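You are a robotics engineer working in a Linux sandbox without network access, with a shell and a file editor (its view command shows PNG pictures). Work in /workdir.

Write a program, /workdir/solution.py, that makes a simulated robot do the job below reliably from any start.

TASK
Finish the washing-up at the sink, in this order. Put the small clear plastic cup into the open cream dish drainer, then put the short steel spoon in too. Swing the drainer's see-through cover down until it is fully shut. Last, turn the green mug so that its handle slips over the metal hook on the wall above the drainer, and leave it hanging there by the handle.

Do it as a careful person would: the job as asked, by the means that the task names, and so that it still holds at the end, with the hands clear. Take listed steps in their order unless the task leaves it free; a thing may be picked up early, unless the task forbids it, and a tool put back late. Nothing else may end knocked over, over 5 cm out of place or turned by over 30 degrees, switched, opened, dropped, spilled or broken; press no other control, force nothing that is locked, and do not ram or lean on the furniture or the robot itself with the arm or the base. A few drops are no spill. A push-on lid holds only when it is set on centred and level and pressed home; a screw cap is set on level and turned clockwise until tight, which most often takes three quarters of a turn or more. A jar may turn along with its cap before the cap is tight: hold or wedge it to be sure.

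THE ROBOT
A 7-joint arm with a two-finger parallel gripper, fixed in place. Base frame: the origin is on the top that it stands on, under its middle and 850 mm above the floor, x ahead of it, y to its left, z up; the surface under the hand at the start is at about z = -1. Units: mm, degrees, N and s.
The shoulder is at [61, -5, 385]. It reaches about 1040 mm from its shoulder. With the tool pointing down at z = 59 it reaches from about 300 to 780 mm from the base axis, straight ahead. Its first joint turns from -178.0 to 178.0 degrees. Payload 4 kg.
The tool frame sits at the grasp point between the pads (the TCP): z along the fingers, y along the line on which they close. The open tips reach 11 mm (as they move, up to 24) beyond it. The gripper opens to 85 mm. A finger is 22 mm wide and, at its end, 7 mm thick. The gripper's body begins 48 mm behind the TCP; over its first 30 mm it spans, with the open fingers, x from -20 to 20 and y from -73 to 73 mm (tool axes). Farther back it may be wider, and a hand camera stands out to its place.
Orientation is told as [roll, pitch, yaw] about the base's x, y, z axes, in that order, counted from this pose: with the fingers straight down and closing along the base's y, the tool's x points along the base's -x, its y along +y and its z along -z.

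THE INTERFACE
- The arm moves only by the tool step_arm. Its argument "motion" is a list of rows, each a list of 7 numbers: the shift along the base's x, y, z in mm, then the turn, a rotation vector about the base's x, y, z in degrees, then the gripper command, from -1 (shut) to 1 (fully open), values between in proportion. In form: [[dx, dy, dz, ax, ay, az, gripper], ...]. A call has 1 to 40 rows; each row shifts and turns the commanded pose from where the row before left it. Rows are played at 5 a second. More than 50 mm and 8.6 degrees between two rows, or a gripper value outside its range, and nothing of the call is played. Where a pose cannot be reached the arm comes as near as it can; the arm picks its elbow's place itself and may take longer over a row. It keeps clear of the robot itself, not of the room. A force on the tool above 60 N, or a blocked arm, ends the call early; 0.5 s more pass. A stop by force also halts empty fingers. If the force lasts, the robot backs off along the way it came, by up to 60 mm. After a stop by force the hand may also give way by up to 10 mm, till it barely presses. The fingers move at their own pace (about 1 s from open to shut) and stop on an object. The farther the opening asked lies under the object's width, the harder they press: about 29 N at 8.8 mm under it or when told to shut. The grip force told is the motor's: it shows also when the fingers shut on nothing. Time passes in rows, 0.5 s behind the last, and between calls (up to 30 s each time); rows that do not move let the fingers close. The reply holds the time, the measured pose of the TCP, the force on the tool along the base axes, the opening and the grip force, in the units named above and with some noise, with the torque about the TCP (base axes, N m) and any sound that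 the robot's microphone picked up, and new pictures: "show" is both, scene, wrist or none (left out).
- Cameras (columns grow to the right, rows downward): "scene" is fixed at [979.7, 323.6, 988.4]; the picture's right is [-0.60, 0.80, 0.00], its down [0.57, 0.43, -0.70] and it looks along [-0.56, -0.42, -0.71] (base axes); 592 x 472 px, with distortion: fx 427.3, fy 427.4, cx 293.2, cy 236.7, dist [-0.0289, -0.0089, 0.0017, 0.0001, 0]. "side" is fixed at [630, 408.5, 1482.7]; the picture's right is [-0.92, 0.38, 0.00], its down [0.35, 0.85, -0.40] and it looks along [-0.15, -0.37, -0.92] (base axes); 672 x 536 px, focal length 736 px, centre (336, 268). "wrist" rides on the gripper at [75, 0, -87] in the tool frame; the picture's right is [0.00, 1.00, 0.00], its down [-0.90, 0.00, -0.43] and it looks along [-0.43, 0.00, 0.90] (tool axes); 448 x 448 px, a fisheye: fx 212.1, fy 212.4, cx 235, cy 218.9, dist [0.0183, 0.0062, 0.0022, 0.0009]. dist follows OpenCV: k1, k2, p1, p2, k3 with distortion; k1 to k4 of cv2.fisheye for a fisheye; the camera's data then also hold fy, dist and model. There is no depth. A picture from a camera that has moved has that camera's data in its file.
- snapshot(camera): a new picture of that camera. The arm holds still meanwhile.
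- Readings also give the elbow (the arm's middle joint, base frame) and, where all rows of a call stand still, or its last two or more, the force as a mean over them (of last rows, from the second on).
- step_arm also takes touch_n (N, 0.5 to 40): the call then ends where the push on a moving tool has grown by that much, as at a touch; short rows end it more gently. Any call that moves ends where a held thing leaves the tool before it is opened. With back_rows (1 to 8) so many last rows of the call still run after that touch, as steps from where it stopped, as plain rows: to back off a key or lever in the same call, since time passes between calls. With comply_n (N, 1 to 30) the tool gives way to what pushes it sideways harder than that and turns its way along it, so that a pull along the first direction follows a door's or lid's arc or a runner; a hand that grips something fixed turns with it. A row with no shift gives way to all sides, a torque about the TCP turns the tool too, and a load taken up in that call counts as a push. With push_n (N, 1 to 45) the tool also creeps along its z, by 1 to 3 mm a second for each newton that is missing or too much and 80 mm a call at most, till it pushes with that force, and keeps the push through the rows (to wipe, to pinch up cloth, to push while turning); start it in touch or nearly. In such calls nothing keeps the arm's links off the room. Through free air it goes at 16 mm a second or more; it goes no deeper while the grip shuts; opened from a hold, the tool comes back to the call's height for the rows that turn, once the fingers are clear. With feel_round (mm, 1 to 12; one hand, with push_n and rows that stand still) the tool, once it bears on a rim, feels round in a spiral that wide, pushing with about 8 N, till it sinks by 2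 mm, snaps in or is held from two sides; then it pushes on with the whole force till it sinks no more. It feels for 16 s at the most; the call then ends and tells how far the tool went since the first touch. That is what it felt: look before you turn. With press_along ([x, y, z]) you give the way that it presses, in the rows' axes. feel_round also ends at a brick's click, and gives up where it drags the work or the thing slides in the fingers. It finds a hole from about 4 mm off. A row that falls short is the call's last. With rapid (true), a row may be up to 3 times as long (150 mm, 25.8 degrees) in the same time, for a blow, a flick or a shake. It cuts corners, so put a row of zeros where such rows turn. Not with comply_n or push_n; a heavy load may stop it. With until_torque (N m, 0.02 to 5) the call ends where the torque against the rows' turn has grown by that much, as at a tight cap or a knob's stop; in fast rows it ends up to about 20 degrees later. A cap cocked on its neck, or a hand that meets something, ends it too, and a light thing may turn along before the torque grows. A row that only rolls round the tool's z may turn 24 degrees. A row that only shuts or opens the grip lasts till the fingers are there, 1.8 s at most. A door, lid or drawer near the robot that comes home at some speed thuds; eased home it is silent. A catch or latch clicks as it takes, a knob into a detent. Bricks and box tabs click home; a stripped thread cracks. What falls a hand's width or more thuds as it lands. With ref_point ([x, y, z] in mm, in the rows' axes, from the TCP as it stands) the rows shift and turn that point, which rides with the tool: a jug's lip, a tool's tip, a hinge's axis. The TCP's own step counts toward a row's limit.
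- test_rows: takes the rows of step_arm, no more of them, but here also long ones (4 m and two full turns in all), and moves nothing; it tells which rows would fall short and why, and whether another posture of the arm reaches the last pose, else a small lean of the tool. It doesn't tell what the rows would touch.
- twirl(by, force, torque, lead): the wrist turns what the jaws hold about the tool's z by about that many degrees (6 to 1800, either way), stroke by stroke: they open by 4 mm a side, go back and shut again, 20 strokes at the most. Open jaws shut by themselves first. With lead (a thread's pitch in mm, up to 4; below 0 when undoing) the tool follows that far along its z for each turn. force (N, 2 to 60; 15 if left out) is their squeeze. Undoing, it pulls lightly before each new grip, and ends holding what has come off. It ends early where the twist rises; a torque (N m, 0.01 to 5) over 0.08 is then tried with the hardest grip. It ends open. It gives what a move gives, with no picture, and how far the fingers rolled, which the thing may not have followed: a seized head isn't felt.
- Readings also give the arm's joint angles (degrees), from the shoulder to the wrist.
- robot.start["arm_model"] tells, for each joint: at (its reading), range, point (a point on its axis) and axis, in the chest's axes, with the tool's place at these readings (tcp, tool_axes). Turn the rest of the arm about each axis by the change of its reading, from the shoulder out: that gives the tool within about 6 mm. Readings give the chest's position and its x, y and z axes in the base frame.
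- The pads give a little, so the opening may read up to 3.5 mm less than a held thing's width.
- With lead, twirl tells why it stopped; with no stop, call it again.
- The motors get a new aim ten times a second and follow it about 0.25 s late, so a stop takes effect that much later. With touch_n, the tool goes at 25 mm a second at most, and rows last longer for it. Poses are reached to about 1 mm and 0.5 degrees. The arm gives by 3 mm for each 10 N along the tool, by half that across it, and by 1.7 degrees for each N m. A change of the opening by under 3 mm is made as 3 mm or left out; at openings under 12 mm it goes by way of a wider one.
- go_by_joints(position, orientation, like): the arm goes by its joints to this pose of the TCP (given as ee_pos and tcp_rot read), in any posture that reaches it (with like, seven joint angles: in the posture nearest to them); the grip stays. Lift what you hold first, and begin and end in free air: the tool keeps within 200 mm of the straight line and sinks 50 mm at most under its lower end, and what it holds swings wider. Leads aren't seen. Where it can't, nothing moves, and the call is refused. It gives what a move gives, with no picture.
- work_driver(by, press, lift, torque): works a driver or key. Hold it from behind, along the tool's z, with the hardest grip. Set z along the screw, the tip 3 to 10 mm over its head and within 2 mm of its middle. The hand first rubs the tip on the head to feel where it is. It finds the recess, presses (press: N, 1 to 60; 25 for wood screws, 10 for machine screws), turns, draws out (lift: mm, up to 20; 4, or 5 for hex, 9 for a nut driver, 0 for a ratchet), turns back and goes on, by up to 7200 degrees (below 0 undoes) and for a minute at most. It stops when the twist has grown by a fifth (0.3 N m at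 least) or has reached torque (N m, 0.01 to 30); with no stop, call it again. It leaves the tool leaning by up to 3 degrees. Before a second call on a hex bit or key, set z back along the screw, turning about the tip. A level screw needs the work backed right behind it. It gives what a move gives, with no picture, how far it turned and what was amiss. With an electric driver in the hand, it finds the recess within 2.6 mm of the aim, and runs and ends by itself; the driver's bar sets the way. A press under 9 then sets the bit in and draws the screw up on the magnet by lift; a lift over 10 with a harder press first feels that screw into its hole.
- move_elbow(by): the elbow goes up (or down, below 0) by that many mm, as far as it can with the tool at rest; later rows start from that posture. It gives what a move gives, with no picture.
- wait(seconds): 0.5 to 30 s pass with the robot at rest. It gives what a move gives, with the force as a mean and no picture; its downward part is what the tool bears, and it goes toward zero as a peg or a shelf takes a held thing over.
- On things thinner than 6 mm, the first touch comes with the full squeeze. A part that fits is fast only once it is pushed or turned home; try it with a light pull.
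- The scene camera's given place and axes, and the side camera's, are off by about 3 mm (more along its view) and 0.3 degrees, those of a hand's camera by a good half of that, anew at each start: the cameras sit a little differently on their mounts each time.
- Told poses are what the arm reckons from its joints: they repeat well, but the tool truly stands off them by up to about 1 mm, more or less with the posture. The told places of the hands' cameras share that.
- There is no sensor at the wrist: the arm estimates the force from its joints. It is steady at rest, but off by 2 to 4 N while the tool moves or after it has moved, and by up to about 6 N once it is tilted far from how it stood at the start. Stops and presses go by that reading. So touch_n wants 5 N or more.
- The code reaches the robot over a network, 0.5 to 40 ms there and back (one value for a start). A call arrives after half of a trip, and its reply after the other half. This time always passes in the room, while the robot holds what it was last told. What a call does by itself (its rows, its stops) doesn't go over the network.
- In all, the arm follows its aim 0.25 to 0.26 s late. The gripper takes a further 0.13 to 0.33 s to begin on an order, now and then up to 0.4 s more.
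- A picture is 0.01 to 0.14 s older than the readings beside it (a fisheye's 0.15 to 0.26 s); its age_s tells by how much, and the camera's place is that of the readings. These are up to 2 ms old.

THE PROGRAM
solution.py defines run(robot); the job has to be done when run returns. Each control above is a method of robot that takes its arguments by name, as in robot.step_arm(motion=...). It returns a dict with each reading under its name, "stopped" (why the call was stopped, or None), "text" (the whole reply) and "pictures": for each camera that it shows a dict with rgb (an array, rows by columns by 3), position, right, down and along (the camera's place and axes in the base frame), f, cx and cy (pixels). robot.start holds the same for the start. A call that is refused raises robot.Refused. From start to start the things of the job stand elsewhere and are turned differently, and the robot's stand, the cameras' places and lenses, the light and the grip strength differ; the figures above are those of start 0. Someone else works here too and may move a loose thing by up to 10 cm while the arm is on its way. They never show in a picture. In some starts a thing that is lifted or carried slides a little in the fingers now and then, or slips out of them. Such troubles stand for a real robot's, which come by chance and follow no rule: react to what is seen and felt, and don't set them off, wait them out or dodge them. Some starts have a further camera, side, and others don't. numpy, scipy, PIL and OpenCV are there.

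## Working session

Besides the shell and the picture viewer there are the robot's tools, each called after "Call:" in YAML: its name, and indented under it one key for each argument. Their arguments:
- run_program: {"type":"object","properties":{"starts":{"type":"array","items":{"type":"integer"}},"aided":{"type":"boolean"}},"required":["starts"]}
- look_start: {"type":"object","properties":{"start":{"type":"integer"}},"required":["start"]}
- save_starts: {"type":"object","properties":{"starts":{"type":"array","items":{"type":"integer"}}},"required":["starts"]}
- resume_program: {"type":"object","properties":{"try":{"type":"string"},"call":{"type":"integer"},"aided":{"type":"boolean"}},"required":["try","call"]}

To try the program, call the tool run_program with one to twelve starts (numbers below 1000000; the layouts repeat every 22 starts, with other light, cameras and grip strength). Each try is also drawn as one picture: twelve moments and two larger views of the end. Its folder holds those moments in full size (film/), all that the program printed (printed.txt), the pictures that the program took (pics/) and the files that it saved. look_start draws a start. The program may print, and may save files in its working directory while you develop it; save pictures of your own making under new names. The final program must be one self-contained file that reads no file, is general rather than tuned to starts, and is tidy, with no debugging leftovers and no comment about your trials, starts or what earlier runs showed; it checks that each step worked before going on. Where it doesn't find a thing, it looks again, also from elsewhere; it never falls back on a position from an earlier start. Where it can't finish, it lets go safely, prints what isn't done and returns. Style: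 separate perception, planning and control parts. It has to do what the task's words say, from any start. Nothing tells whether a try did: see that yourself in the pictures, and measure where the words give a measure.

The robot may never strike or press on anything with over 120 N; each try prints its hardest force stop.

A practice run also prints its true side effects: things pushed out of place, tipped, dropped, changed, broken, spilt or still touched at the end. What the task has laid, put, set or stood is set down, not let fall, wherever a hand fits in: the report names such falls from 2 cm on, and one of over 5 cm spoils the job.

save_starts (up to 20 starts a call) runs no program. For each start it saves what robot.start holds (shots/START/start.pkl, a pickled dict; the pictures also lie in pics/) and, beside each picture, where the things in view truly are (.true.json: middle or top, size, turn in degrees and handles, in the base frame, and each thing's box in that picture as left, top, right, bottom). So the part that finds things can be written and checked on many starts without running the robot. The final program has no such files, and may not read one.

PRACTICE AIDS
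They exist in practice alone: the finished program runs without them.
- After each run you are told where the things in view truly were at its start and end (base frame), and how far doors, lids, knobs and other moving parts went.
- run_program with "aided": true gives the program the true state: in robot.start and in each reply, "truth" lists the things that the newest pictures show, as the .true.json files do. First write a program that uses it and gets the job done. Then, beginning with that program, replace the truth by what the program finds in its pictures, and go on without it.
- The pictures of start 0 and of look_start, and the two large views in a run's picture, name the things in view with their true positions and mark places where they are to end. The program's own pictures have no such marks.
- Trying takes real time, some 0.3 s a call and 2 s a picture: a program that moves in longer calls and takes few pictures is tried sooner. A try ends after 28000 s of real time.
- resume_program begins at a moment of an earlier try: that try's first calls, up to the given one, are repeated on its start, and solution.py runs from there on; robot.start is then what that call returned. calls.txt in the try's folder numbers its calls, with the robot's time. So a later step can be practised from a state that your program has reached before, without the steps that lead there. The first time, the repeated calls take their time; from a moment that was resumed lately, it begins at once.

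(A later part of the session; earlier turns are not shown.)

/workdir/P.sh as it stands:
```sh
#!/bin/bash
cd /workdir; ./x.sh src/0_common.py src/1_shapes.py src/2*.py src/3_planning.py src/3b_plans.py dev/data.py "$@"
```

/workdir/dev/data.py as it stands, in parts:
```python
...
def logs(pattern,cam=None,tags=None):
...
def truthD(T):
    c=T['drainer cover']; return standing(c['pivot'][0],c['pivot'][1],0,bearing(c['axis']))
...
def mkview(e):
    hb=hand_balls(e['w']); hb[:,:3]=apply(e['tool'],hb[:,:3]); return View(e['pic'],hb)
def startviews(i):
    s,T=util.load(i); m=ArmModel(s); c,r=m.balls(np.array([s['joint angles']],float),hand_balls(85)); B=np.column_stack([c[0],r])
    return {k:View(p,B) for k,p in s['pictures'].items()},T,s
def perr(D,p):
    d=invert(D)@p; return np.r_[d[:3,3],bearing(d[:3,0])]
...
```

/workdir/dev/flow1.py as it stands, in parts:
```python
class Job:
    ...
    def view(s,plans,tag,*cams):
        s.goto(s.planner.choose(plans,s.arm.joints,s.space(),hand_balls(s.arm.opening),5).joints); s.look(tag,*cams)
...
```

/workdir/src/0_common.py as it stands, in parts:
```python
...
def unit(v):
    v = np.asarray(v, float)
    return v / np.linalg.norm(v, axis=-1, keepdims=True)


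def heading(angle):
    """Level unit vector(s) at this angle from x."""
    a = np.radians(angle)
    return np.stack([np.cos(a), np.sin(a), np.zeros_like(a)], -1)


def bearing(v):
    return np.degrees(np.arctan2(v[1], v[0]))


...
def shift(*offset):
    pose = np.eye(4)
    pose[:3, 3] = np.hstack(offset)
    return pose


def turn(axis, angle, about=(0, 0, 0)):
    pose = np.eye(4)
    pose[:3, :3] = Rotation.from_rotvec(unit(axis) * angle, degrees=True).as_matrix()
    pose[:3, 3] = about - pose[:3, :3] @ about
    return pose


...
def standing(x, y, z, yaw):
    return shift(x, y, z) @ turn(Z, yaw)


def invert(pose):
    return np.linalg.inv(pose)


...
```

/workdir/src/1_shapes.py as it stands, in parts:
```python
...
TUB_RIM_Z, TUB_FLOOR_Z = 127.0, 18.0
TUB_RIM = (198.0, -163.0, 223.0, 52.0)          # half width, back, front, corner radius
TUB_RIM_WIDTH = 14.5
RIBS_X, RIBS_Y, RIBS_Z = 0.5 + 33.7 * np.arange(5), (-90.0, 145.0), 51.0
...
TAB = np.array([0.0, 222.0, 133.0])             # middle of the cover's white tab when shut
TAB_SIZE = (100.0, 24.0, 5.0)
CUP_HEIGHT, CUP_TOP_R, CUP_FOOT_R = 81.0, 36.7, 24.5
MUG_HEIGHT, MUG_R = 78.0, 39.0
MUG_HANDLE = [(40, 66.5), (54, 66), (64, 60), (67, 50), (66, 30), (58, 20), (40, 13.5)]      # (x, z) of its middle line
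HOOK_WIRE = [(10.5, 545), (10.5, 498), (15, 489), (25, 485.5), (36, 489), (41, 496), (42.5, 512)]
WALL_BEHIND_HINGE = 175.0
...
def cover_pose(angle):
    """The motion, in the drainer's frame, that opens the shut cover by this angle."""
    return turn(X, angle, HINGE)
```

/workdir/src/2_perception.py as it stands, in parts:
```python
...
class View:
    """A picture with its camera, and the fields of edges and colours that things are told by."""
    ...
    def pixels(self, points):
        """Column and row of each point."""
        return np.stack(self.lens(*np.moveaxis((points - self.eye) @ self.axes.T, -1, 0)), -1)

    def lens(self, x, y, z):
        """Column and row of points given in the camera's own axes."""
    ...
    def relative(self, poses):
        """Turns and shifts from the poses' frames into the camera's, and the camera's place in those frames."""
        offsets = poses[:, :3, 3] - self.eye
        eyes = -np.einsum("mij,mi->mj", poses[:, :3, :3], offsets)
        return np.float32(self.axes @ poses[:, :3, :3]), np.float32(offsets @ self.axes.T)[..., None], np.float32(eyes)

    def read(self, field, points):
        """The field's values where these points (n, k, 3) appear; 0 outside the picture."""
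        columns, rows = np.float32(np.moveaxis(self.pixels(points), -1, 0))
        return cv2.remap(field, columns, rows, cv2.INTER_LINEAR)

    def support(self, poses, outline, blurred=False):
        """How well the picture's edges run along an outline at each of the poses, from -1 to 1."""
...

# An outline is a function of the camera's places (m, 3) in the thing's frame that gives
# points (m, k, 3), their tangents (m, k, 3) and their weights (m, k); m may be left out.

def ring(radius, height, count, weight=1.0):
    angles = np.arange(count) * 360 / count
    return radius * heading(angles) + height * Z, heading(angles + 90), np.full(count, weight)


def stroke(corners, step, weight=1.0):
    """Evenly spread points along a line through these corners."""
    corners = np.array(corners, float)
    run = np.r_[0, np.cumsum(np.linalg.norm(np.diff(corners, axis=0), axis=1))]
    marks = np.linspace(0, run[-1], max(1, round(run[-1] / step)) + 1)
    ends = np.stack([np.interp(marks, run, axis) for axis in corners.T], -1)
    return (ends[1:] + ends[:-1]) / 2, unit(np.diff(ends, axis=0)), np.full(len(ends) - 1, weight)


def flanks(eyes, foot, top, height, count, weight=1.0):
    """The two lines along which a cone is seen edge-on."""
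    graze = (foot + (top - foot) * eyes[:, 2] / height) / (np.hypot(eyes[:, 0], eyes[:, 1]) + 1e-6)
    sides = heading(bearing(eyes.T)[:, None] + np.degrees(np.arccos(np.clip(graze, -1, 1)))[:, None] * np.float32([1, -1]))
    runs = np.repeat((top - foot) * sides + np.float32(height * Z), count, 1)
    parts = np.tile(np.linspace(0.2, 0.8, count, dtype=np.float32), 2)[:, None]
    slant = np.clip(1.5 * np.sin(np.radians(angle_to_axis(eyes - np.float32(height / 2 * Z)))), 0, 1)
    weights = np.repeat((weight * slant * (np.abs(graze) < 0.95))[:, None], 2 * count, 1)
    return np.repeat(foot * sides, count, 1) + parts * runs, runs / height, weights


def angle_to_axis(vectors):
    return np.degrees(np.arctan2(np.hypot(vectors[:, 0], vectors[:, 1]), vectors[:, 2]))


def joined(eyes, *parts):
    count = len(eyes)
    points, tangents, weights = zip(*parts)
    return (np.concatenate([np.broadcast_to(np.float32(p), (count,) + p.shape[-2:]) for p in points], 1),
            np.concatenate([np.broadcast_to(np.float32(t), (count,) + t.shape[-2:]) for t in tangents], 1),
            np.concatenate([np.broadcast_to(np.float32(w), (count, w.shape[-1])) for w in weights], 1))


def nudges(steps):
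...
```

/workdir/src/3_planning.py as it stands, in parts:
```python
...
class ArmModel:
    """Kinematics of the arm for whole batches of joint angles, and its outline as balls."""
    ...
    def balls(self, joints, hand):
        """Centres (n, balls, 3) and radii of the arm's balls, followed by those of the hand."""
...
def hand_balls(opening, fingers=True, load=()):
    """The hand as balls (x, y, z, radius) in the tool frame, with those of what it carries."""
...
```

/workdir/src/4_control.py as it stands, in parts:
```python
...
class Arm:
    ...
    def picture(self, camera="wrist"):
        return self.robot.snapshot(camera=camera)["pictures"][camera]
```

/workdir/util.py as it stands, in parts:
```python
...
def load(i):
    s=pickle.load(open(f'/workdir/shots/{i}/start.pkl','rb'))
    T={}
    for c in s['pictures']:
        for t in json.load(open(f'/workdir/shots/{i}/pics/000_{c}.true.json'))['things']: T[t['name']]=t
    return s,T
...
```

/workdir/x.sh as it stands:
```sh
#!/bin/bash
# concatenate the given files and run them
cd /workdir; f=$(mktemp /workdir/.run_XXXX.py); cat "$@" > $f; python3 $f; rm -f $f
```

View /workdir/view/a.png

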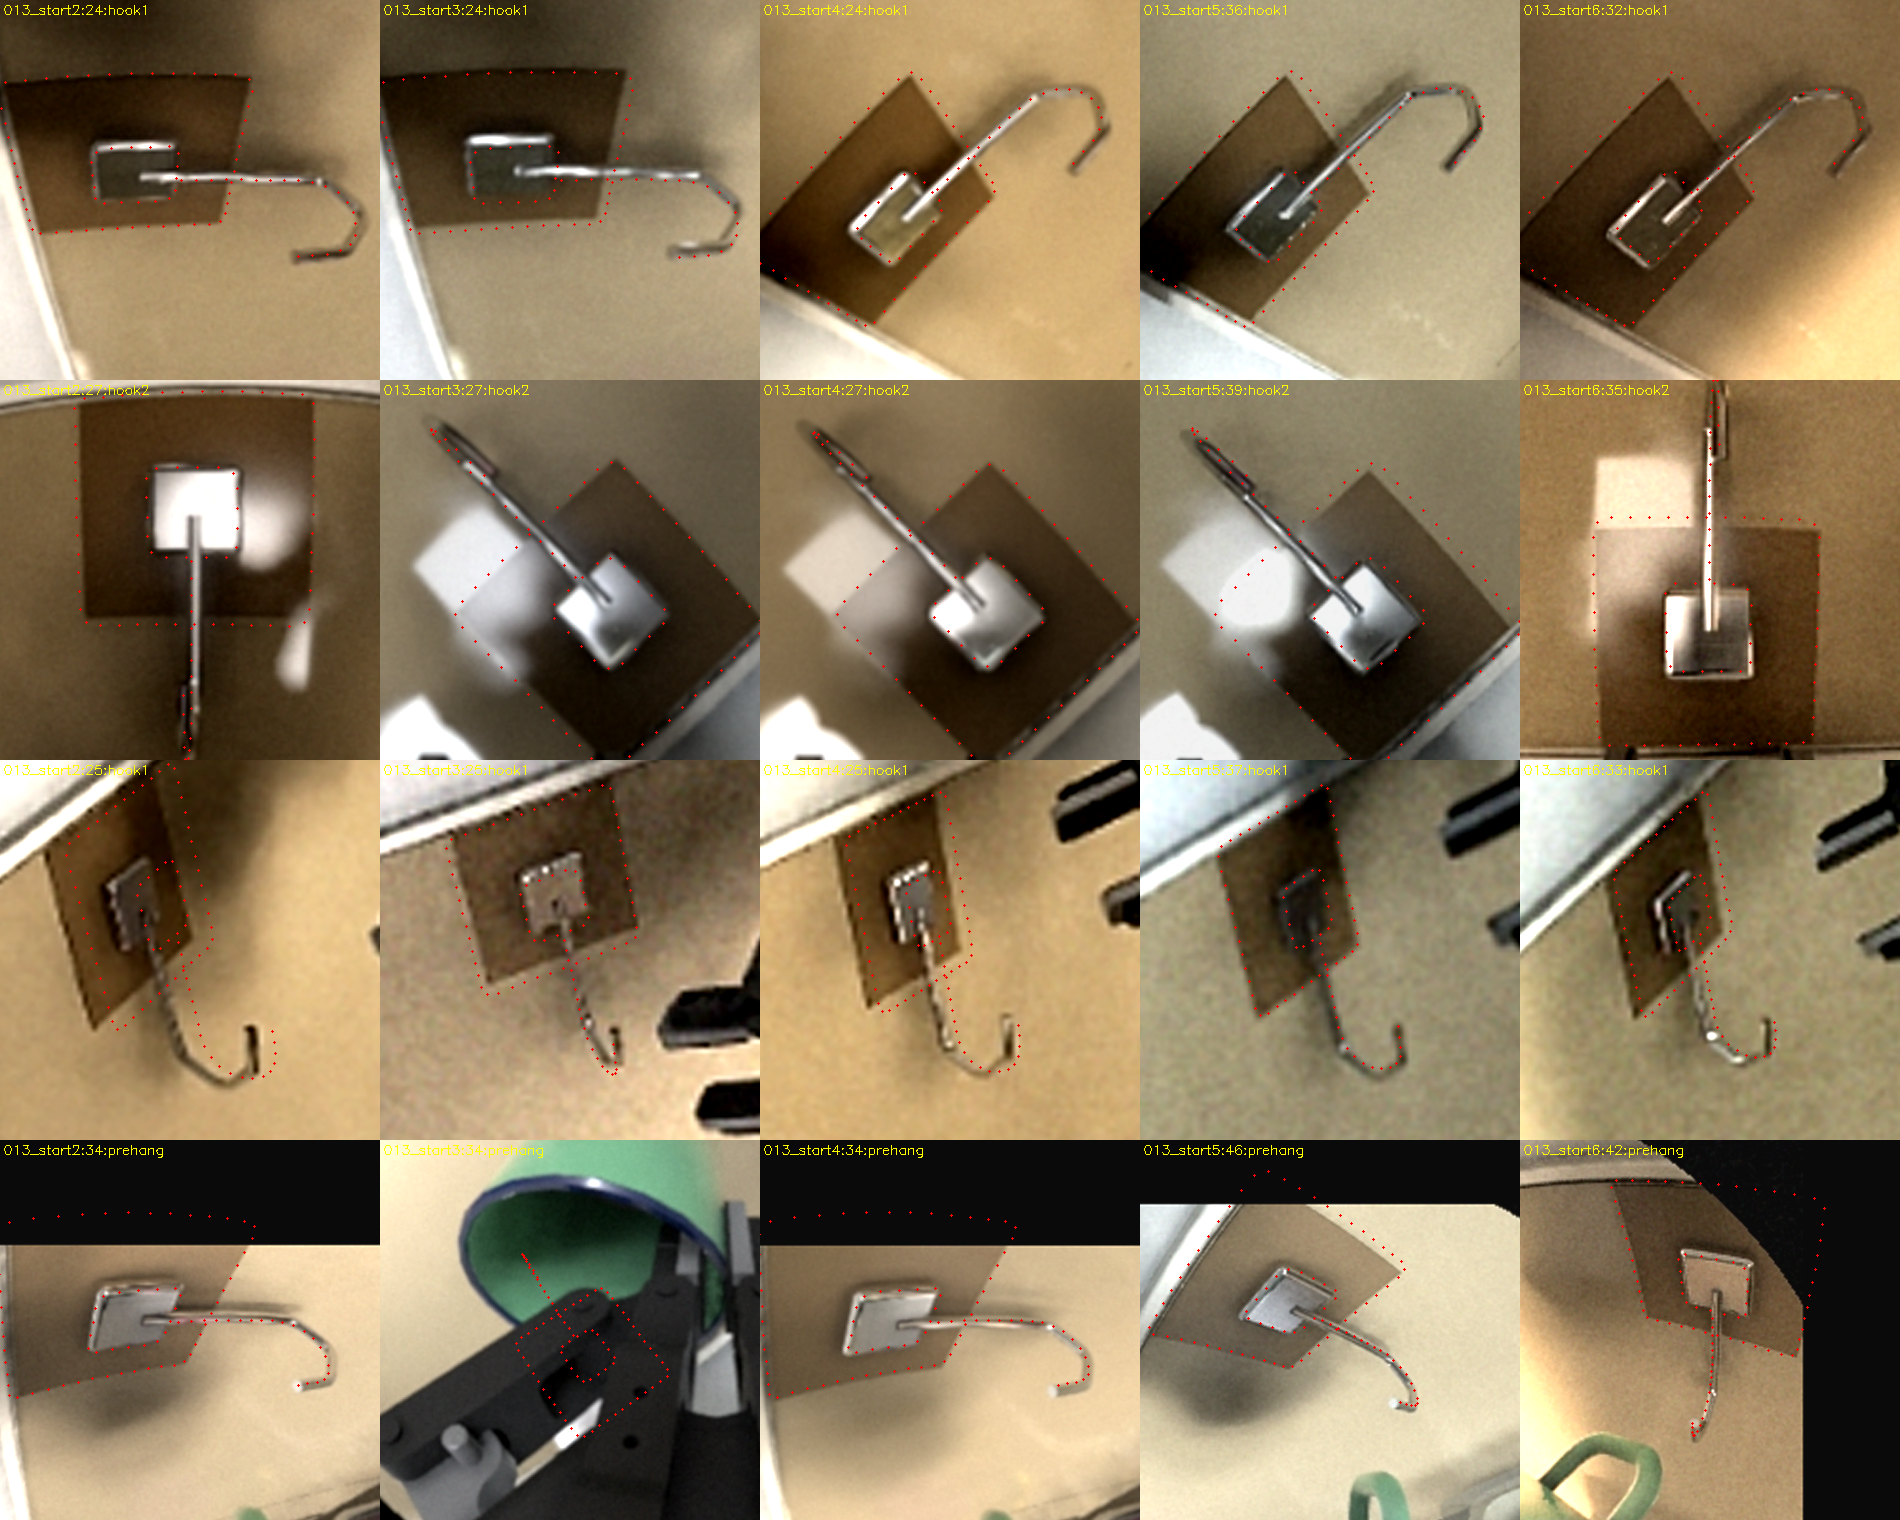

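```bash
cd /workdir; cp src/2_perception.py dev/perc_v0.py; python3 - <<'EOF'
s=open('src/2_perception.py').read()
head=s[:s.index("# An outline is")]
body='''# An outline is a function of the camera's places (m, 3) in the thing's frame that gives
# points (m, k, 3), their tangents (m, k, 3) and their weights (m, k); m may be left out.

def ring(radius, height, count, weight=1.0):
    angles = np.arange(count) * 360 / count
    return radius * heading(angles) + height * Z, heading(angles + 90), np.full(count, weight)


def stroke(corners, step, weight=1.0):
    """Evenly spread points along a line through these corners."""
    corners = np.array(corners, float)
    run = np.r_[0, np.cumsum(np.linalg.norm(np.diff(corners, axis=0), axis=1))]
    marks = np.linspace(0, run[-1], max(1, round(run[-1] / step)) + 1)
    ends = np.stack([np.interp(marks, run, axis) for axis in corners.T], -1)
    return (ends[1:] + ends[:-1]) / 2, unit(np.diff(ends, axis=0)), np.full(len(ends) - 1, weight)


def rectangle(middle, first, second):
    return [middle + a * first / 2 + b * second / 2 for a, b in ((1, 1), (-1, 1), (-1, -1), (1, -1), (1, 1))]


def rim_line(inset):
    half, back, front, radius = TUB_RIM
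    centres = [(half - radius, front - radius), (radius - half, front - radius),
               (radius - half, back + radius), (half - radius, back + radius)]
    line = [(*centre, TUB_RIM_Z) + (radius - inset) * heading(90 * quarter + angle)
            for quarter, centre in enumerate(centres) for angle in range(0, 91, 15)]
    return line + line[:1]


def flanks(eyes, foot, top, height, weight, count=6):
    """The two lines along which a cone is seen edge-on."""
    aside = np.hypot(eyes[:, 0], eyes[:, 1]) + 1e-6
    graze = (foot + (top - foot) * eyes[:, 2] / height) / aside
    sides = heading(bearing(eyes.T)[:, None] + np.outer(np.degrees(np.arccos(np.clip(graze, -1, 1))), np.float32([1, -1])))
    runs = np.repeat((top - foot) * sides + np.float32(height * Z), count, 1)
    parts = np.tile(np.linspace(0.2, 0.8, count, dtype=np.float32), 2)[:, None]
    slant = np.minimum(1.5 * aside / np.hypot(aside, eyes[:, 2] - height / 2), 1)
    weights = np.repeat((weight * slant * (np.abs(graze) < 0.95))[:, None], 2 * count, 1)
    return np.repeat(foot * sides, count, 1) + parts * runs, runs / height, weights


def joined(eyes, *lines):
    points, tangents, weights = zip(*lines)
    return [np.concatenate([np.broadcast_to(np.float32(part), (len(eyes),) + part.shape[-rank:]) for part in parts], 1)
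            for parts, rank in ((points, 2), (tangents, 2), (weights, 1))]


def fixed(*lines):
    """The outline of lines that look the same from everywhere."""
    arrays = [np.float32(np.concatenate(parts)) for parts in zip(*lines)]
    return lambda eyes: arrays


def cup_outline(eyes):
    return joined(eyes, ring(CUP_TOP_R, CUP_HEIGHT - 1, 36), ring(CUP_FOOT_R, 1, 20, 0.8),
                  flanks(eyes, CUP_FOOT_R, CUP_TOP_R - 1.2, CUP_HEIGHT, 1.0))


def behind_mug(points, eyes):
    """Whether the mug's body hides these points."""
    rays = eyes[:, None] - points
    level = (rays[..., :2] ** 2).sum(-1) + 1e-6
    middle = -(points[..., :2] * rays[..., :2]).sum(-1) / level
    half = np.sqrt(np.maximum(middle ** 2 - ((points[..., :2] ** 2).sum(-1) - MUG_BODY_R ** 2) / level, 0))
    ends = np.sort([(z - points[..., 2]) / (rays[..., 2] + 1e-6) for z in (0, MUG_HEIGHT)], axis=0)
    return np.maximum(np.maximum(middle - half, ends[0]), 0.01) < np.minimum(middle + half, ends[1])


def mug_outline(eyes):
    floor, floor_along, floor_weights = ring(MUG_BODY_R - 2, 5, 24, 0.5)
    rays = eyes[:, None] - floor
    mouth = floor + rays * ((MUG_HEIGHT - 5) / np.maximum(rays[..., 2:], 1))
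    foot, foot_along, foot_weights = ring(MUG_BODY_R, 2, 24, 0.5)
    handle, along, weights = stroke(MUG_HANDLE, 6)
    across = np.cross(along, unit(eyes[:, None] - handle))
    slant = np.linalg.norm(across, axis=-1) + 1e-6
    weights = weights * slant ** 2 * ~behind_mug(handle, eyes)
    return joined(eyes, ring(MUG_R, MUG_HEIGHT, 40), flanks(eyes, MUG_BODY_R, MUG_BODY_R, MUG_HEIGHT, 0.5),
                  (floor, floor_along, floor_weights * (np.hypot(mouth[..., 0], mouth[..., 1]) < MUG_R - 4)),
                  (foot, foot_along, foot_weights * ~behind_mug(1.04 * foot, eyes)),
                  *((handle + side * across / slant[..., None], along, weights) for side in (-3.5, 3.5)))


SPOON_OUTLINE = fixed(stroke([(15, 6, 9), (-63, 7.5, 3), (-63, -7.5, 3), (15, -6, 9)], 5),
                      stroke((41.5, 0, 11) + heading(np.linspace(-160, 160, 25)) * (27.5, 20, 0), 5))
RIM_OUTLINE = fixed(stroke(rim_line(TUB_RIM_WIDTH / 2), 36))
DRAINER_OUTLINE = fixed(stroke(rim_line(0), 18), stroke(rim_line(TUB_RIM_WIDTH), 18),
                        *(stroke([(x, y, RIBS_Z) for y in RIBS_Y], 24, 1.5) for x in RIBS_X))
COVER_OUTLINE = fixed(stroke(rectangle(TAB, TAB_SIZE[0] * X, TAB_SIZE[1] * Y), 6),
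                      *(stroke([(x, 0, 140), (x, 0, 240)], 12) for x in (-183, 183)))
TAB_EDGE_OUTLINE = fixed(*(stroke([TAB + (x, TAB_SIZE[1] / 2, z) for x in (-48, 48)], 4) for z in (-2.5, 2.5)),
                         *(stroke([TAB + (x, TAB_SIZE[1] / 2, z) for z in (-2, 2)], 1) for x in (-50, 50)))
HOOK_OUTLINE = fixed(stroke(HOOK_WIRE, 4, 1.5), stroke(rectangle(np.array([0, 1, 561]), 72 * X, 73 * Z), 7),
                     stroke(rectangle(np.array([0, 7, 558]), 27 * X, 27 * Z), 6))


def nudges(steps):
    """Poses from rows of shifts and rotation vectors."""
    poses = np.tile(np.eye(4), (len(steps), 1, 1))
    poses[:, :3, 3] = steps[:, :3]
    poses[:, :3, :3] = Rotation.from_rotvec(steps[:, 3:], degrees=True).as_matrix()
    return poses


def lattice(xs, ys, zs=(0,), yaws=(0,)):
    """Level poses for all combinations of these values."""
    return nudges(np.stack([a.ravel() for a in np.meshgrid(xs, ys, zs, 0.0, 0.0, yaws)], 1))


def backing(views, outline, blurred=False):
    """A score for poses: the outline's mean support in these views."""
    def score(poses):
        batches = np.array_split(poses, 1 + len(poses) // 4000)
        return np.mean([np.concatenate([view.support(batch, outline, blurred) for batch in batches]) for view in views], 0)
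    return score


def peaks(poses, scores, count, apart):
    """The best poses that differ from one another in place or heading."""
    scores, found = scores.copy(), []
    while len(found) < count and np.isfinite(scores).any():
        found.append(poses[scores.argmax()])
        near = np.linalg.norm(poses[:, :3, 3] - found[-1][:3, 3], axis=1) < apart
        scores[near & (poses[:, :3, 0] @ found[-1][:3, 0] > 0.8)] = -np.inf
    return found


def climb(score, pose, spread, pivot=None, caution=0.0, rounds=7, count=56):
    """The best-scoring pose near this one, and its score.

    spread tells how far it may well be off along and about the pivot's axes; caution prices going that far.
    """
    random = np.random.default_rng(0)
    pivot = pose if pivot is None else pivot
    rest = invert(pivot) @ pose
    mean, scatter = np.zeros(6), np.eye(6)
    for _ in range(rounds):
        steps = (mean + random.normal(size=(count, 6)) @ np.linalg.cholesky(scatter).T) * np.greater(spread, 0)
        worth = score(pivot @ nudges(steps * spread) @ rest) - caution * (steps ** 2).sum(1)
        best = steps[np.argsort(-worth)[:count // 7]]
        mean, scatter = best.mean(0), 0.75 * np.cov(best.T) + 0.25 * scatter + 1e-6 * np.eye(6)
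    found = pivot @ nudges(mean[None] * spread) @ rest
    return found[0], float(score(found)[0])


def best_fit(fits):
    return max(fits, key=lambda fit: fit[1], default=(None, -1.0))


def search(views, outline, poses, spread, count=4):
    """The outline's best fit at or near any of these poses, and its score."""
    starts = peaks(poses, backing(views, outline, True)(poses), count, 25)
    return best_fit(climb(backing(views, outline), start, spread) for start in starts)


def find_drainer(view):
    """The drainer's frame, anywhere within the arm's reach, and its score."""
    middles = lattice(np.arange(-300, 900, 14), np.arange(-800, 800, 14), yaws=range(0, 90, 5))
    middles = middles[np.abs(np.linalg.norm(middles[:, :2, 3], axis=1) - 550) < 300]
    hinge = shift(0, -(TUB_RIM[1] + TUB_RIM[2]) / 2, 0)
    starts = peaks(middles, backing([view], RIM_OUTLINE, True)(middles @ hinge), 4, 40)
    rough = [climb(backing([view], DRAINER_OUTLINE, True), start @ turn(Z, quarter) @ hinge, (8, 8, 0, 0, 0, 2.5), rounds=5)
             for start in starts for quarter in (0, 90, 180, 270)]
    return search([view], DRAINER_OUTLINE, np.array([pose for pose, _ in rough]), (4, 4, 0, 0, 0, 1), 6)


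def find_open_cover(view, drainer):
    """The angle at which the cover's tab shows as a bright plate, and its score."""
    angles = np.arange(20, 126, 0.5)
    poses = np.array([drainer @ cover_pose(angle) for angle in angles])
    patches = [((-40, 0, 40), (-5, 5)), ((-66, -62), (-5, 0, 5)), ((62, 66), (-5, 0, 5)),
               ((-40, 0, 40), (-24, -20)), ((-40, 0, 40), (20, 24))]
    plate, *around = (view.read(view.light, poses, TAB + lattice(*patch)[:, :3, 3]).mean(1) for patch in patches)
    scores = view.support(poses, COVER_OUTLINE) + np.clip(plate - np.max(around, 0), -0.3, 0.3)
    return angles[scores.argmax()], scores.max()


def find_low_cover(view, drainer):
    """The angle of a nearly shut cover whose tab is seen edge-on, and its score."""
    angles = np.arange(0, 20, 0.2)
    scores = view.support(np.array([drainer @ cover_pose(angle) for angle in angles]), TAB_EDGE_OUTLINE)
    return angles[scores.argmax()], scores.max()


def find_hook(view, drainer):
    """The hook's frame, anywhere on the wall above the drainer, and its score."""
    wall = drainer @ shift(0, -WALL_BEHIND_HINGE, 0)
    return search([view], HOOK_OUTLINE, wall @ lattice(np.arange(-260, 260, 4), 0, np.arange(-120, 120, 4)), (3, 0, 3, 0, 0, 0))


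def refine_hook(views, hook):
    """The hook's frame from close views on it, and its score."""
    steps = np.arange(-30, 31, 3)
    return search(views, HOOK_OUTLINE, hook @ lattice(steps, steps, steps), (2, 2, 2, 0, 0, 0))
'''
head=head.replace('''    def read(self, field, points):
        """The field's values where these points (n, k, 3) appear; 0 outside the picture."""
        columns, rows = np.float32(np.moveaxis(self.pixels(points), -1, 0))
        return cv2.remap(field, columns, rows, cv2.INTER_LINEAR)
''','''    def read(self, field, poses, points):
        """The field's values (poses, points) where a thing's points appear; 0 outside the picture."""
        turns, shifts, _ = self.relative(poses)
        return cv2.remap(field, *self.lens(*np.moveaxis(turns @ np.float32(points).T + shifts, 1, 0)), cv2.INTER_LINEAR)
''')
open('src/2_perception.py','w').write(head+body)
s=open('src/1_shapes.py').read()
s=s.replace("MUG_HEIGHT, MUG_R = 78.0, 39.0","MUG_HEIGHT, MUG_R, MUG_BODY_R = 78.0, 39.0, 37.0")
s=s.replace("MUG_HANDLE = [(40, 66.5), (54, 66), (64, 60), (67, 50), (66, 30), (58, 20), (40, 13.5)]      # (x, z) of its middle line","MUG_HANDLE = [(40, 0, 66.5), (54, 0, 66), (63.5, 0, 60), (66.5, 0, 50), (65.5, 0, 30), (57.5, 0, 20), (40, 0, 13.5)]")
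s=s.replace("HOOK_WIRE = [(10.5, 545), (10.5, 498), (15, 489), (25, 485.5), (36, 489), (41, 496), (42.5, 512)]","HOOK_WIRE = [(0, 10.5, 553), (0, 10.5, 497), (0, 22, 485), (0, 33, 486), (0, 41.5, 495), (0, 42.5, 512)]")
open('src/1_shapes.py','w').write(s)
EOF
cat > dev/p9.py <<'EOF'
for i in range(28):
    V,T,s=startviews(i); D=truthD(T); out=f'{i:2d}'
    for k in ('scene','side'):
        if k not in V: continue
        t0=time.time(); p,sc=find_drainer(V[k]); a,cs=find_open_cover(V[k],p); h,hs=find_hook(V[k],p)
        out+=f' | {k} {sc:.2f} err {perr(D,p)[[0,1,3]]} cover {a} {cs:.2f} hook {hs:.2f} {perr(p,h)[[0,2]]} t {time.time()-t0:.1f}'
    p,sc=find_drainer(V['wrist']); print(out,f'| wrist {sc:.2f} {perr(D,p)[[0,1,3]]}')
EOF
./P.sh dev/p9.py
```

```text
 0 | scene 0.64 err [-2.3 -0.5 -0.1] cover 112.0 0.90 hook 0.48 [75.2  3.2] t 0.6 | side 0.71 err [-2.1 -3.1  0.1] cover 112.0 0.92 hook 0.45 [73.2  1.3] t 0.5 | wrist 0.64 [-2.1 -3.6 -0. ]
 1 | scene 0.63 err [-0.3 -9.   0.6] cover 111.5 0.87 hook 0.45 [71.3 -0.6] t 0.4 | side 0.64 err [ 3.5  0.8 -0.3] cover 112.0 0.98 hook 0.46 [70.7  0.3] t 0.5 | wrist 0.61 [-4.   0.6 -0.3]
 2 | scene 0.64 err [ 6.9 -9.6 -0.3] cover 111.0 0.88 hook 0.50 [68.8 -1.9] t 0.6 | side 0.66 err [ 4.9 -5.   0. ] cover 111.5 1.00 hook 0.52 [72. -0.] t 0.6 | wrist 0.59 [-0.5  1.5  0.3]
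 3 | scene 0.66 err [-6.2 -6.5  0. ] cover 111.5 0.96 hook 0.43 [74.  -0.1] t 0.5 | side 0.62 err [-2.7  1.9 -0. ] cover 111.5 0.98 hook 0.51 [73.   7.5] t 0.5 | wrist 0.61 [-1.1 -2.9 -0.4]
 4 | scene 0.66 err [ 2.2 -5.1 -0.2] cover 111.5 0.79 hook 0.41 [75.4  1.1] t 0.5 | side 0.71 err [ 4.4 -3.4 -0.1] cover 111.5 1.04 hook 0.46 [72.3  1.1] t 0.5 | wrist 0.59 [-2.5  0.9 -0.4]
 5 | scene 0.59 err [ 4.7  2.5 -0.1] cover 111.5 0.84 hook 0.46 [72.8 -0.4] t 0.5 | side 0.68 err [ 0.7 -3.9  0.1] cover 111.5 0.89 hook 0.50 [71.   1.1] t 0.6 | wrist 0.61 [-3.3 -1.8  0. ]
 6 | scene 0.61 err [ 0.5 -2.8 -0. ] cover 112.0 0.91 hook 0.43 [77.  -0.9] t 0.5 | side 0.64 err [ 5.6  0.5 -0.1] cover 112.0 0.80 hook 0.43 [72.1  0. ] t 0.5 | wrist 0.62 [-0.3  1.1  0.6]
 7 | scene 0.64 err [ 9.2 -1.1  0.3] cover 111.5 0.89 hook 0.51 [72.3 -1.3] t 0.5 | side 0.68 err [-0.4 -1.6 -0.1] cover 111.0 0.94 hook 0.48 [72.8 -2.2] t 0.5 | wrist 0.61 [-5.3 -3.6 -0.6]
 8 | scene 0.66 err [-8.9 -9.1 -0.1] cover 111.5 0.77 hook 0.52 [73.4  2.7] t 0.5 | side 0.68 err [-0.1 -0.4  0.1] cover 111.5 0.82 hook 0.49 [70.6 -0.3] t 0.5 | wrist 0.56 [-2.4 -2.4  0.3]
 9 | scene 0.62 err [-0.2 -7.5 -0.3] cover 112.5 0.92 hook 0.38 [72.7  7.4] t 0.5 | side 0.69 err [0.5 0.9 0.1] cover 111.5 0.98 hook 0.47 [73.5  0.6] t 0.6 | wrist 0.62 [-0.5  1.5 -0.3]
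10 | scene 0.61 err [-7.4 -0.9 -0.2] cover 111.5 0.92 hook 0.39 [71.8 -0.1] t 0.6 | side 0.67 err [-1.5  5.6  0. ] cover 111.5 1.02 hook 0.55 [71.5 -0.3] t 0.5 | wrist 0.58 [-4.2 -1.8 -0.5]
11 | scene 0.64 err [7.4 0.2 0.3] cover 112.0 0.94 hook 0.46 [70.1  0.8] t 0.5 | side 0.65 err [-0.1  1.6 -0.1] cover 111.5 0.89 hook 0.47 [72.3  0.1] t 0.5 | wrist 0.60 [-3.3  0.2 -0.2]
12 | scene 0.56 err [5.7 3.5 0.2] cover 111.0 0.82 hook 0.35 [66.4 -5.7] t 0.5 | side 0.67 err [-0.7  2.3 -0.3] cover 111.5 0.95 hook 0.48 [73.8  1. ] t 0.6 | wrist 0.59 [-4.4 -1.9  0.2]
13 | scene 0.62 err [-2.6  1.7 -0.3] cover 111.5 0.81 hook 0.42 [73.7 -2.1] t 0.5 | side 0.63 err [ 5.2 -2.1 -0.2] cover 111.5 0.83 hook 0.46 [70.   0.7] t 0.5 | wrist 0.60 [-2.2 -0.9  0.2]
14 | scene 0.57 err [-10.8  -9.4   0. ] cover 112.0 0.72 hook 0.51 [75.9  5.1] t 0.5 | side 0.59 err [-1.2 -1.6 -0.3] cover 111.5 0.99 hook 0.49 [72.3 -1.5] t 0.5 | wrist 0.58 [-1.6 -0.7  0.2]
15 | scene 0.64 err [-5.9  1.3  0.3] cover 112.0 0.79 hook 0.48 [74.6  0.5] t 0.5 | side 0.67 err [-1.1 -4.1 -0.3] cover 111.5 0.92 hook 0.51 [72.1  0.9] t 0.5 | wrist 0.59 [ 0.1 -0.7 -0.1]
16 | scene 0.67 err [-10.2  -3.3  -0.3] cover 111.5 0.78 hook 0.48 [75.6  1.8] t 0.5 | side 0.62 err [-3.3 -6.1  0.1] cover 111.5 0.94 hook 0.44 [73.7 -1.2] t 0.6 | wrist 0.60 [-3.2 -1.  -0.5]
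17 | scene 0.64 err [ 7.4 -2.9  0.2] cover 111.0 0.93 hook 0.49 [69.  -3.7] t 0.5 | side 0.67 err [-2.7 -2.6 -0.1] cover 111.5 0.93 hook 0.46 [72.6 -0.1] t 0.6 | wrist 0.60 [ 0.3 -0.5 -0. ]
18 | scene 0.66 err [-0.1 -3.1  0.3] cover 111.5 0.93 hook 0.45 [72.7 -2.8] t 0.5 | side 0.71 err [ 0.5 -4.7 -0.1] cover 111.5 1.03 hook 0.47 [73.1 -0.3] t 0.6 | wrist 0.60 [ 2.5 -1.9  0.2]
19 | scene 0.62 err [ -1.9 -10.1   0. ] cover 111.5 0.91 hook 0.50 [71.6 -1. ] t 0.6 | side 0.62 err [ 1.6 -2.4 -0.1] cover 111.0 0.93 hook 0.54 [72.4 -4.9] t 0.6 | wrist 0.55 [-2.9 -3.7 -0.1]
20 | scene 0.61 err [ 3.7 -3.  -0.4] cover 111.0 0.95 hook 0.45 [69.9 -7.1] t 0.6 | side 0.59 err [ 2.2 -2.6  0.1] cover 111.5 0.99 hook 0.48 [70.9 -0.6] t 0.6 | wrist 0.61 [-2.   3.1 -0.3]
21 | scene 0.64 err [-3.  -5.5  0.3] cover 111.5 0.92 hook 0.47 [72.6 -1.3] t 0.5 | side 0.69 err [0.6 0.6 0.4] cover 112.0 0.77 hook 0.48 [71.7  1.9] t 0.5 | wrist 0.57 [-4.3 -2.4 -0.2]
22 | scene 0.59 err [ 2.3  2.6 -0.6] cover 111.5 0.89 hook 0.46 [74.4 -5. ] t 0.6 | side 0.68 err [-4.  -2.6  0.1] cover 111.5 0.79 hook 0.49 [74.6  2.8] t 0.6 | wrist 0.62 [-3.2 -0.5 -0.4]
23 | scene 0.61 err [-6.1  1.3  0.2] cover 112.0 0.85 hook 0.40 [77.8  2.1] t 0.5 | side 0.66 err [-5.8 -6.6  0. ] cover 111.0 0.97 hook 0.52 [73.6 -1.1] t 0.6 | wrist 0.62 [-0.1  1.9 -0.2]
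24 | scene 0.64 err [ 8.5 -1.4  0.2] cover 111.5 0.94 hook 0.36 [70.5 -0.6] t 0.6 | side 0.68 err [ 1.7 -5.6 -0.2] cover 111.5 1.00 hook 0.47 [72.4 -1.1] t 0.6 | wrist 0.63 [-4.4  0.6  0.2]
25 | scene 0.63 err [ 1.4 -0.5  0.5] cover 111.5 0.80 hook 0.44 [73.1 -2.3] t 0.6 | side 0.69 err [ 2.8 -0.6 -0.4] cover 112.0 0.97 hook 0.47 [72.8  0.2] t 0.6 | wrist 0.69 [-0.2 -2.2  0.1]
26 | scene 0.55 err [ 2.9  0.2 -0.2] cover 111.5 0.87 hook 0.37 [75.3 -3.5] t 0.6 | side 0.65 err [ 2.7  2.7 -0.1] cover 111.5 0.90 hook 0.48 [71.5 -2.2] t 0.6 | wrist 0.60 [-2.4  2.  -0.1]
27 | scene 0.64 err [-2.2 -5.3 -0.4] cover 111.5 0.80 hook 0.48 [73.3 -3.5] t 0.6 | side 0.65 err [ 0.2 -2.4 -0.4] cover 111.5 0.82 hook 0.51 [71.7 -0.4] t 0.6 | wrist 0.57 [-2.9 -1.1  0.2]
```

```bash
cd /workdir; cat > dev/p18.py <<'EOF'
rng=np.random.default_rng(1)
for run in ('013_start2','013_start3','013_start4','013_start5','013_start6'):
    E=list(logs(run,'wrist',['hook1','hook2'])); W=truthD(E[0]['T'])@shift(72,-175,0); V=[mkview(e) for e in E]; W0=W@shift(*rng.uniform(-15,15,3)); out=run
    for vs in (V[:1],V[1:],V):
        h,s=refine_hook(vs,W0); out+=f' | {s:.2f} {perr(W,h)[:3]}'
    far=refine_hook(V,W@shift(120,0,-30))[1]
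    print(out,'off-target',round(far,2))
for e in logs('013_start*','wrist',['tableft']):
    v=mkview(e); D=truthD(e['T']); A=np.arange(-4,20,0.5); sc=v.support(np.array([D@cover_pose(a) for a in A]),TAB_EDGE_OUTLINE)
    print(e['id'],find_low_cover(v,D),(100*sc).round().astype(int).tolist())
for e in logs('013_start[2346]',None,['tableft','hook1','spoonleft','mugview']):
    if e['cam']=='wrist': continue
    s,_=util.load(e['start']); c,r=ArmModel(s).balls(np.array([e['q']],float),hand_balls(e['w'])); v=View(e['pic'],np.column_stack([c[0],r])); D=truthD(e['T'])
    p,sc=find_drainer(v); print(e['id'],e['cam'],round(sc,2),perr(D,p)[[0,1,3]],np.round(find_open_cover(v,p),2).tolist())
EOF
./P.sh dev/p18.py
```

```text
013_start2 | 0.55 [ 4.  -4.8 -1.6] | 0.49 [  0.3 -10.1   1.2] | 0.49 [-1.1  1.1  1. ] off-target 0.12
013_start3 | 0.50 [ 2.8 -6.5  0.2] | 0.42 [ 2.2 -3.2  0.6] | 0.46 [ 2.5 -6.1  0.1] off-target 0.14
013_start4 | 0.55 [-0.5  1.   1.2] | 0.46 [-1.7  1.5 -0.1] | 0.49 [-1.4  1.9  0.5] off-target 0.14
013_start5 | 0.54 [ 6.4 -7.6 -0.6] | 0.44 [-1.6 -8.6  1.1] | 0.46 [-0.9 -1.1  0.6] off-target 0.11
013_start6 | 0.55 [-2.2  4.1  2.2] | 0.54 [ 0.4 -1.5  1.9] | 0.54 [0.2 1.5 2.2] off-target 0.14
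013_start0:39:tableft (np.float64(0.0), np.float32(0.44130528)) [26, 24, 25, 36, 31, 25, 32, 45, 44, 29, 18, 12, 6, 0, -1, 1, 2, 2, 2, 3, 3, 3, -1, -1, 1, 8, 16, 11, 16, 4, 6, 3, 4, 4, 13, 8, 13, 13, 15, 21, 23, 24, 13, 6, 3, 3, 3, 4]
013_start2:20:tableft (np.float64(0.2), np.float32(0.4868722)) [25, 25, 23, 26, 32, 25, 25, 37, 48, 43, 25, 17, 10, 1, 0, 0, -1, -1, -1, 0, 1, 0, -1, -4, -4, 1, 8, 3, 9, 6, 3, 0, 1, 4, 6, 9, 8, 11, 12, 15, 25, 30, 20, 13, 5, -1, 0, -1]
013_start3:20:tableft (np.float64(0.0), np.float32(0.46504027)) [19, 20, 20, 30, 32, 26, 35, 43, 47, 38, 21, 15, 9, 2, -4, -2, -4, -8, -5, -4, -4, -3, -6, -8, -6, -2, 1, 8, 7, 5, 7, 8, 7, 6, 8, 7, 11, 11, 8, 14, 17, 28, 24, 13, 3, 0, 1, 3]
013_start4:20:tableft (np.float64(16.6), np.float32(0.28742462)) [24, 26, 31, 37, 35, 27, 25, 30, 28, 24, 27, 18, 17, 5, -2, -1, 0, -3, -6, -1, 1, 0, 0, -2, -2, -1, 8, 5, 7, 8, 6, 7, 8, 11, 8, 13, 11, 13, 15, 19, 22, 29, 17, 16, 4, 6, 9, 10]
013_start5:32:tableft (np.float64(0.0), np.float32(0.43495134)) [23, 23, 23, 32, 35, 29, 32, 39, 43, 32, 26, 14, 12, 1, -6, -1, 1, -1, -3, -6, -5, -6, -5, -6, -10, -6, 0, 0, 9, 6, 8, 5, 6, 8, 13, 11, 12, 14, 17, 26, 29, 22, 14, 4, 4, 4, 1, 0]
013_start6:28:tableft (np.float64(0.0), np.float32(0.44116393)) [27, 25, 20, 27, 34, 29, 30, 35, 44, 34, 26, 16, 13, 2, -2, -3, -2, -1, -1, 0, -1, 0, -2, -6, -7, -4, 4, 8, 8, 11, 0, 3, 3, 0, -2, 1, -2, 3, 6, 9, 19, 19, 19, 10, 7, 2, 2, 1]
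013_start2:13:spoonleft scene 0.63 [ 6.6 -9.8  0. ] [111.0, 0.84]
013_start2:14:spoonleft side 0.55 [-26.1  -5.1  -0.1] [66.5, 0.34]
013_start2:21:tableft scene 0.63 [ 6.3 -8.2 -0.2] [79.0, 0.22]
013_start2:22:tableft side 0.68 [ 4.7 -4.  -0.1] [69.5, 0.41]
013_start2:25:hook1 scene 0.63 [ 6.2 -8.9 -0. ] [81.0, 0.21]
013_start2:26:hook1 side 0.68 [ 5.2 -3.9  0.1] [69.5, 0.32]
013_start2:29:mugview scene 0.52 [ 6.1 -7.9 -0.6] [108.5, 0.17]
013_start2:30:mugview side 0.6 [ 4.5 -4.4 -0. ] [123.5, 0.25]
013_start3:13:spoonleft scene 0.65 [-6.4 -6.3  0. ] [111.5, 0.88]
013_start3:14:spoonleft side 0.61 [-2.6  1.5  0. ] [111.5, 0.93]
013_start3:21:tableft scene 0.58 [-5.9 -6.3  0. ] [53.0, 0.37]
013_start3:22:tableft side 0.69 [-3.3  1.   0.1] [91.5, 0.36]
013_start3:25:hook1 scene 0.59 [-5.8 -6.1  0. ] [52.5, 0.56]
013_start3:26:hook1 side 0.73 [-2.8  0.6  0.3] [87.5, 0.43]
013_start3:29:mugview scene 0.61 [-5.2  8.6  0.5] [37.5, 0.44]
013_start3:30:mugview side 0.67 [-3.4  0.4  0.2] [95.5, 0.25]
013_start4:13:spoonleft scene 0.65 [ 2.4 -5.4  0.2] [111.5, 0.67]
013_start4:14:spoonleft side 0.63 [ 5.3 -3.  -0. ] [112.0, 0.84]
013_start4:21:tableft scene 0.63 [ 1.3 -5.4 -0.3] [75.5, 0.33]
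013_start4:22:tableft side 0.66 [ 4.1 -3.4  0. ] [51.0, 0.38]
013_start4:25:hook1 scene 0.63 [ 1.6 -6.3 -0. ] [75.0, 0.28]
013_start4:26:hook1 side 0.66 [ 4.1 -3.7  0. ] [55.5, 0.31]
013_start4:29:mugview scene 0.56 [ 1.5 -6.8 -0.3] [94.0, 0.2]
013_start4:30:mugview side 0.5 [ 4.5 -3.6  0. ] [46.5, 0.29]
013_start6:20:spoonleft scene 0.61 [ 0.5 -3.3  0.3] [111.5, 0.81]
013_start6:21:spoonleft side 0.63 [ 5.5  0.6 -0.2] [111.5, 0.52]
013_start6:29:tableft scene 0.55 [ 1.3 -3.   0.4] [97.0, 0.21]
013_start6:30:tableft side 0.62 [ 6.9  0.7 -0.2] [107.0, 0.26]
013_start6:33:hook1 scene 0.56 [ 1.5 -3.6  0.5] [97.5, 0.24]
013_start6:34:hook1 side 0.64 [ 6.7  0.8 -0.2] [40.0, 0.36]
013_start6:37:mugview scene 0.55 [ 1.3 -3.6  0.6] [125.0, 0.02]
013_start6:38:mugview side 0.62 [ 6.3  0.6 -0.2] [107.0, 0.29]
```

```bash
cd /workdir; cat > dev/p19.py <<'EOF'
for e in logs('013_start[246]','wrist'):
    v=mkview(e); D=truthD(e['T']); pts=DRAINER_OUTLINE(0)[0]; vis=v.read(v.clear,D[None],pts).mean()
    p,s=climb(backing([v],DRAINER_OUTLINE),D@standing(3,-3,0,0.4),(3,3,0,0,0,0.6),pivot=D@shift(0,30,0))
    print(f"{e['id']:30s} vis {vis:.2f} score {s:.2f} err {perr(D,p)[[0,1,3]]}")
EOF
./P.sh dev/p19.py
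```

```text
013_start2:0:survey            vis 0.32 score 0.30 err [ 1.4 -0.5  0.2]
013_start2:3:cuphover          vis 0.30 score 0.21 err [0.6 0.4 0.6]
013_start2:4:cuplifted         vis 0.52 score 0.36 err [4.3 1.  0.5]
013_start2:5:cupover           vis 0.19 score 0.16 err [-0.9  0.8 -0.2]
013_start2:6:cupleft           vis 0.38 score 0.34 err [-0.8  0.5 -0.1]
013_start2:9:spoonhover        vis 0.13 score 0.08 err [-3.6 -2.  -0.9]
013_start2:10:spoonlifted      vis 0.17 score 0.12 err [ 0.3 -0.4 -0.5]
013_start2:11:spoonover        vis 0.05 score 0.06 err [ 3.5 -3.   0.1]
013_start2:12:spoonleft        vis 0.43 score 0.45 err [-0.3 -0.4  0.2]
013_start2:15:drainer          vis 0.89 score 0.61 err [-0.9  0.1  0.1]
013_start2:18:tabhover         vis 0.87 score 0.57 err [ 2.5  1.3 -0.4]
013_start2:19:tabhover         vis 0.67 score 0.16 err [ 2.2  4.5 -0.7]
013_start2:20:tableft          vis 0.76 score 0.14 err [-6.3 -7.6 -1.4]
013_start2:23:shut             vis 1.00 score 0.55 err [-0.2 -0.9 -0.2]
013_start2:24:hook1            vis 0.21 score 0.14 err [-2.3 -1.2 -0.5]
013_start2:27:hook2            vis 0.01 score 0.00 err [9.1 4.  1. ]
013_start2:28:mugview          vis 0.33 score 0.30 err [-1.6  1.5  0.2]
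013_start2:31:mughover         vis 0.34 score 0.23 err [-2.  -1.4 -0.1]
013_start2:32:muggrip          vis 0.05 score 0.04 err [12.5  7.4  0.4]
013_start2:33:muglifted        vis 0.29 score 0.20 err [-1.2 -1.2  0.6]
013_start2:34:prehang          vis 0.31 score 0.24 err [-1.5 -1.   0.2]
013_start2:37:above            vis 0.33 score 0.26 err [-0.9 -1.3  0.1]
013_start2:38:in               vis 0.33 score 0.26 err [-1.3 -0.5  0. ]
013_start2:39:swung            vis 0.33 score 0.11 err [-2.  -1.  -1.3]
013_start2:40:hung             vis 0.38 score 0.25 err [2.2 0.3 0.3]
013_start4:0:survey            vis 0.45 score 0.44 err [-1.2  0.3 -0. ]
013_start4:3:cuphover          vis 0.35 score 0.19 err [-4.7 -9.5 -0.3]
013_start4:4:cuplifted         vis 0.70 score 0.54 err [-2.3  0.7 -0.2]
013_start4:5:cupover           vis 0.19 score 0.16 err [-2.2  4.5 -0.3]
013_start4:6:cupleft           vis 0.39 score 0.34 err [-2.4  1.6 -0.1]
013_start4:9:spoonhover        vis 0.16 score 0.13 err [ 0.6  0.7 -0.1]
013_start4:10:spoonlifted      vis 0.40 score 0.43 err [ 0.7  0.6 -0.1]
013_start4:11:spoonover        vis 0.10 score 0.13 err [-0.6 -1.4 -0.3]
013_start4:12:spoonleft        vis 0.47 score 0.45 err [-0.5 -0.8 -0.6]
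013_start4:15:drainer          vis 0.80 score 0.56 err [1.6 0.8 0.4]
013_start4:18:tabhover         vis 0.87 score 0.58 err [ 1.1  4.2 -0.2]
013_start4:19:tabhover         vis 0.66 score 0.14 err [-1.6  3.8 -1.7]
013_start4:20:tableft          vis 0.74 score 0.15 err [-3.8  0.5  1.1]
013_start4:23:shut             vis 1.00 score 0.58 err [ 0.7 -0.  -0.2]
013_start4:24:hook1            vis 0.00 score 0.00 err [ 9.7 -7.3  0.7]
013_start4:27:hook2            vis 0.00 score 0.00 err [-0.5  0.4  0.5]
013_start4:28:mugview          vis 0.37 score 0.36 err [1.2 0.8 0.4]
013_start4:31:mughover         vis 0.21 score 0.15 err [-0.2  1.7 -0.1]
013_start4:32:muggrip          vis 0.01 score 0.02 err [26.3  3.3  0.2]
013_start4:33:muglifted        vis 0.18 score 0.12 err [-0.4  0.5 -0.1]
013_start4:34:prehang          vis 0.31 score 0.27 err [ 3.2 -0.4  0.4]
013_start4:37:above            vis 0.33 score 0.27 err [ 2.8  1.4 -0. ]
013_start4:38:in               vis 0.33 score 0.29 err [ 2.4 -0.   0.5]
013_start4:39:swung            vis 0.32 score 0.13 err [-2.5  1.9 -0.9]
013_start4:40:hung             vis 0.38 score 0.24 err [5.9 1.7 0.5]
013_start6:0:survey            vis 0.38 score 0.38 err [-1.7 -1.3  0.1]
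013_start6:3:cuphover          vis 0.24 score 0.12 err [ 3.5 -6.3  1. ]
013_start6:4:cuplifted         vis 0.59 score 0.47 err [-2.1 -2.6 -0.2]
013_start6:5:cupover           vis 0.19 score 0.16 err [ 0.1 -8.1  2. ]
013_start6:6:cupleft           vis 0.38 score 0.34 err [-0.6  3.8  1.1]
013_start6:9:spoonhover        vis 0.15 score 0.13 err [ 0.7 -1.3  0.2]
013_start6:10:trouble          vis 0.39 score 0.43 err [ 0.9 -0.4  0.2]
013_start6:13:trouble2         vis 0.39 score 0.43 err [ 1.  -0.5  0.2]
013_start6:16:spoonhover       vis 0.17 score 0.12 err [ 0.  -0.8 -0.2]
013_start6:17:spoonlifted      vis 0.41 score 0.45 err [ 0.3 -0.4  0.2]
013_start6:18:spoonover        vis 0.10 score 0.13 err [ 2.5 -1.6  0.3]
013_start6:19:spoonleft        vis 0.48 score 0.48 err [-0.2  2.6  0.5]
013_start6:22:drainer          vis 0.81 score 0.59 err [-0.6  1.7  0.5]
013_start6:25:tabhover         vis 0.87 score 0.62 err [-1.2  0.1  0.1]
013_start6:26:tabhover         vis 0.65 score 0.17 err [ 0.4 -1.2  1.2]
013_start6:27:tabhover         vis 0.67 score 0.23 err [-1.4 -7.4  2.9]
013_start6:28:tableft          vis 0.74 score 0.19 err [-5.  -3.9  2.1]
013_start6:31:shut             vis 1.00 score 0.59 err [ 0.8 -0.7  0.4]
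013_start6:32:hook1            vis 0.00 score 0.00 err [12.1 -3.7  1.3]
013_start6:35:hook2            vis 0.00 score 0.00 err [-0.5  0.4  0.5]
013_start6:36:mugview          vis 0.60 score 0.53 err [-1.7  0.5  0.5]
013_start6:39:mughover         vis 0.26 score 0.19 err [-5.7  1.3  0.8]
013_start6:40:muggrip          vis 0.12 score 0.03 err [12.2 -1.7  0.1]
013_start6:41:muglifted        vis 0.29 score 0.14 err [-18.4  -9.1  -0.1]
013_start6:42:prehang          vis 0.51 score 0.25 err [ 0.5 -0.9 -0.1]
013_start6:45:above            vis 0.42 score 0.20 err [2.1 0.8 0. ]
013_start6:46:in               vis 0.41 score 0.19 err [ 0.3 -1.4 -1.7]
013_start6:47:swung            vis 0.39 score 0.29 err [-0.6 -0.2  0.7]
013_start6:48:hung             vis 0.49 score 0.39 err [-1.7  1.3 -0.1]
```

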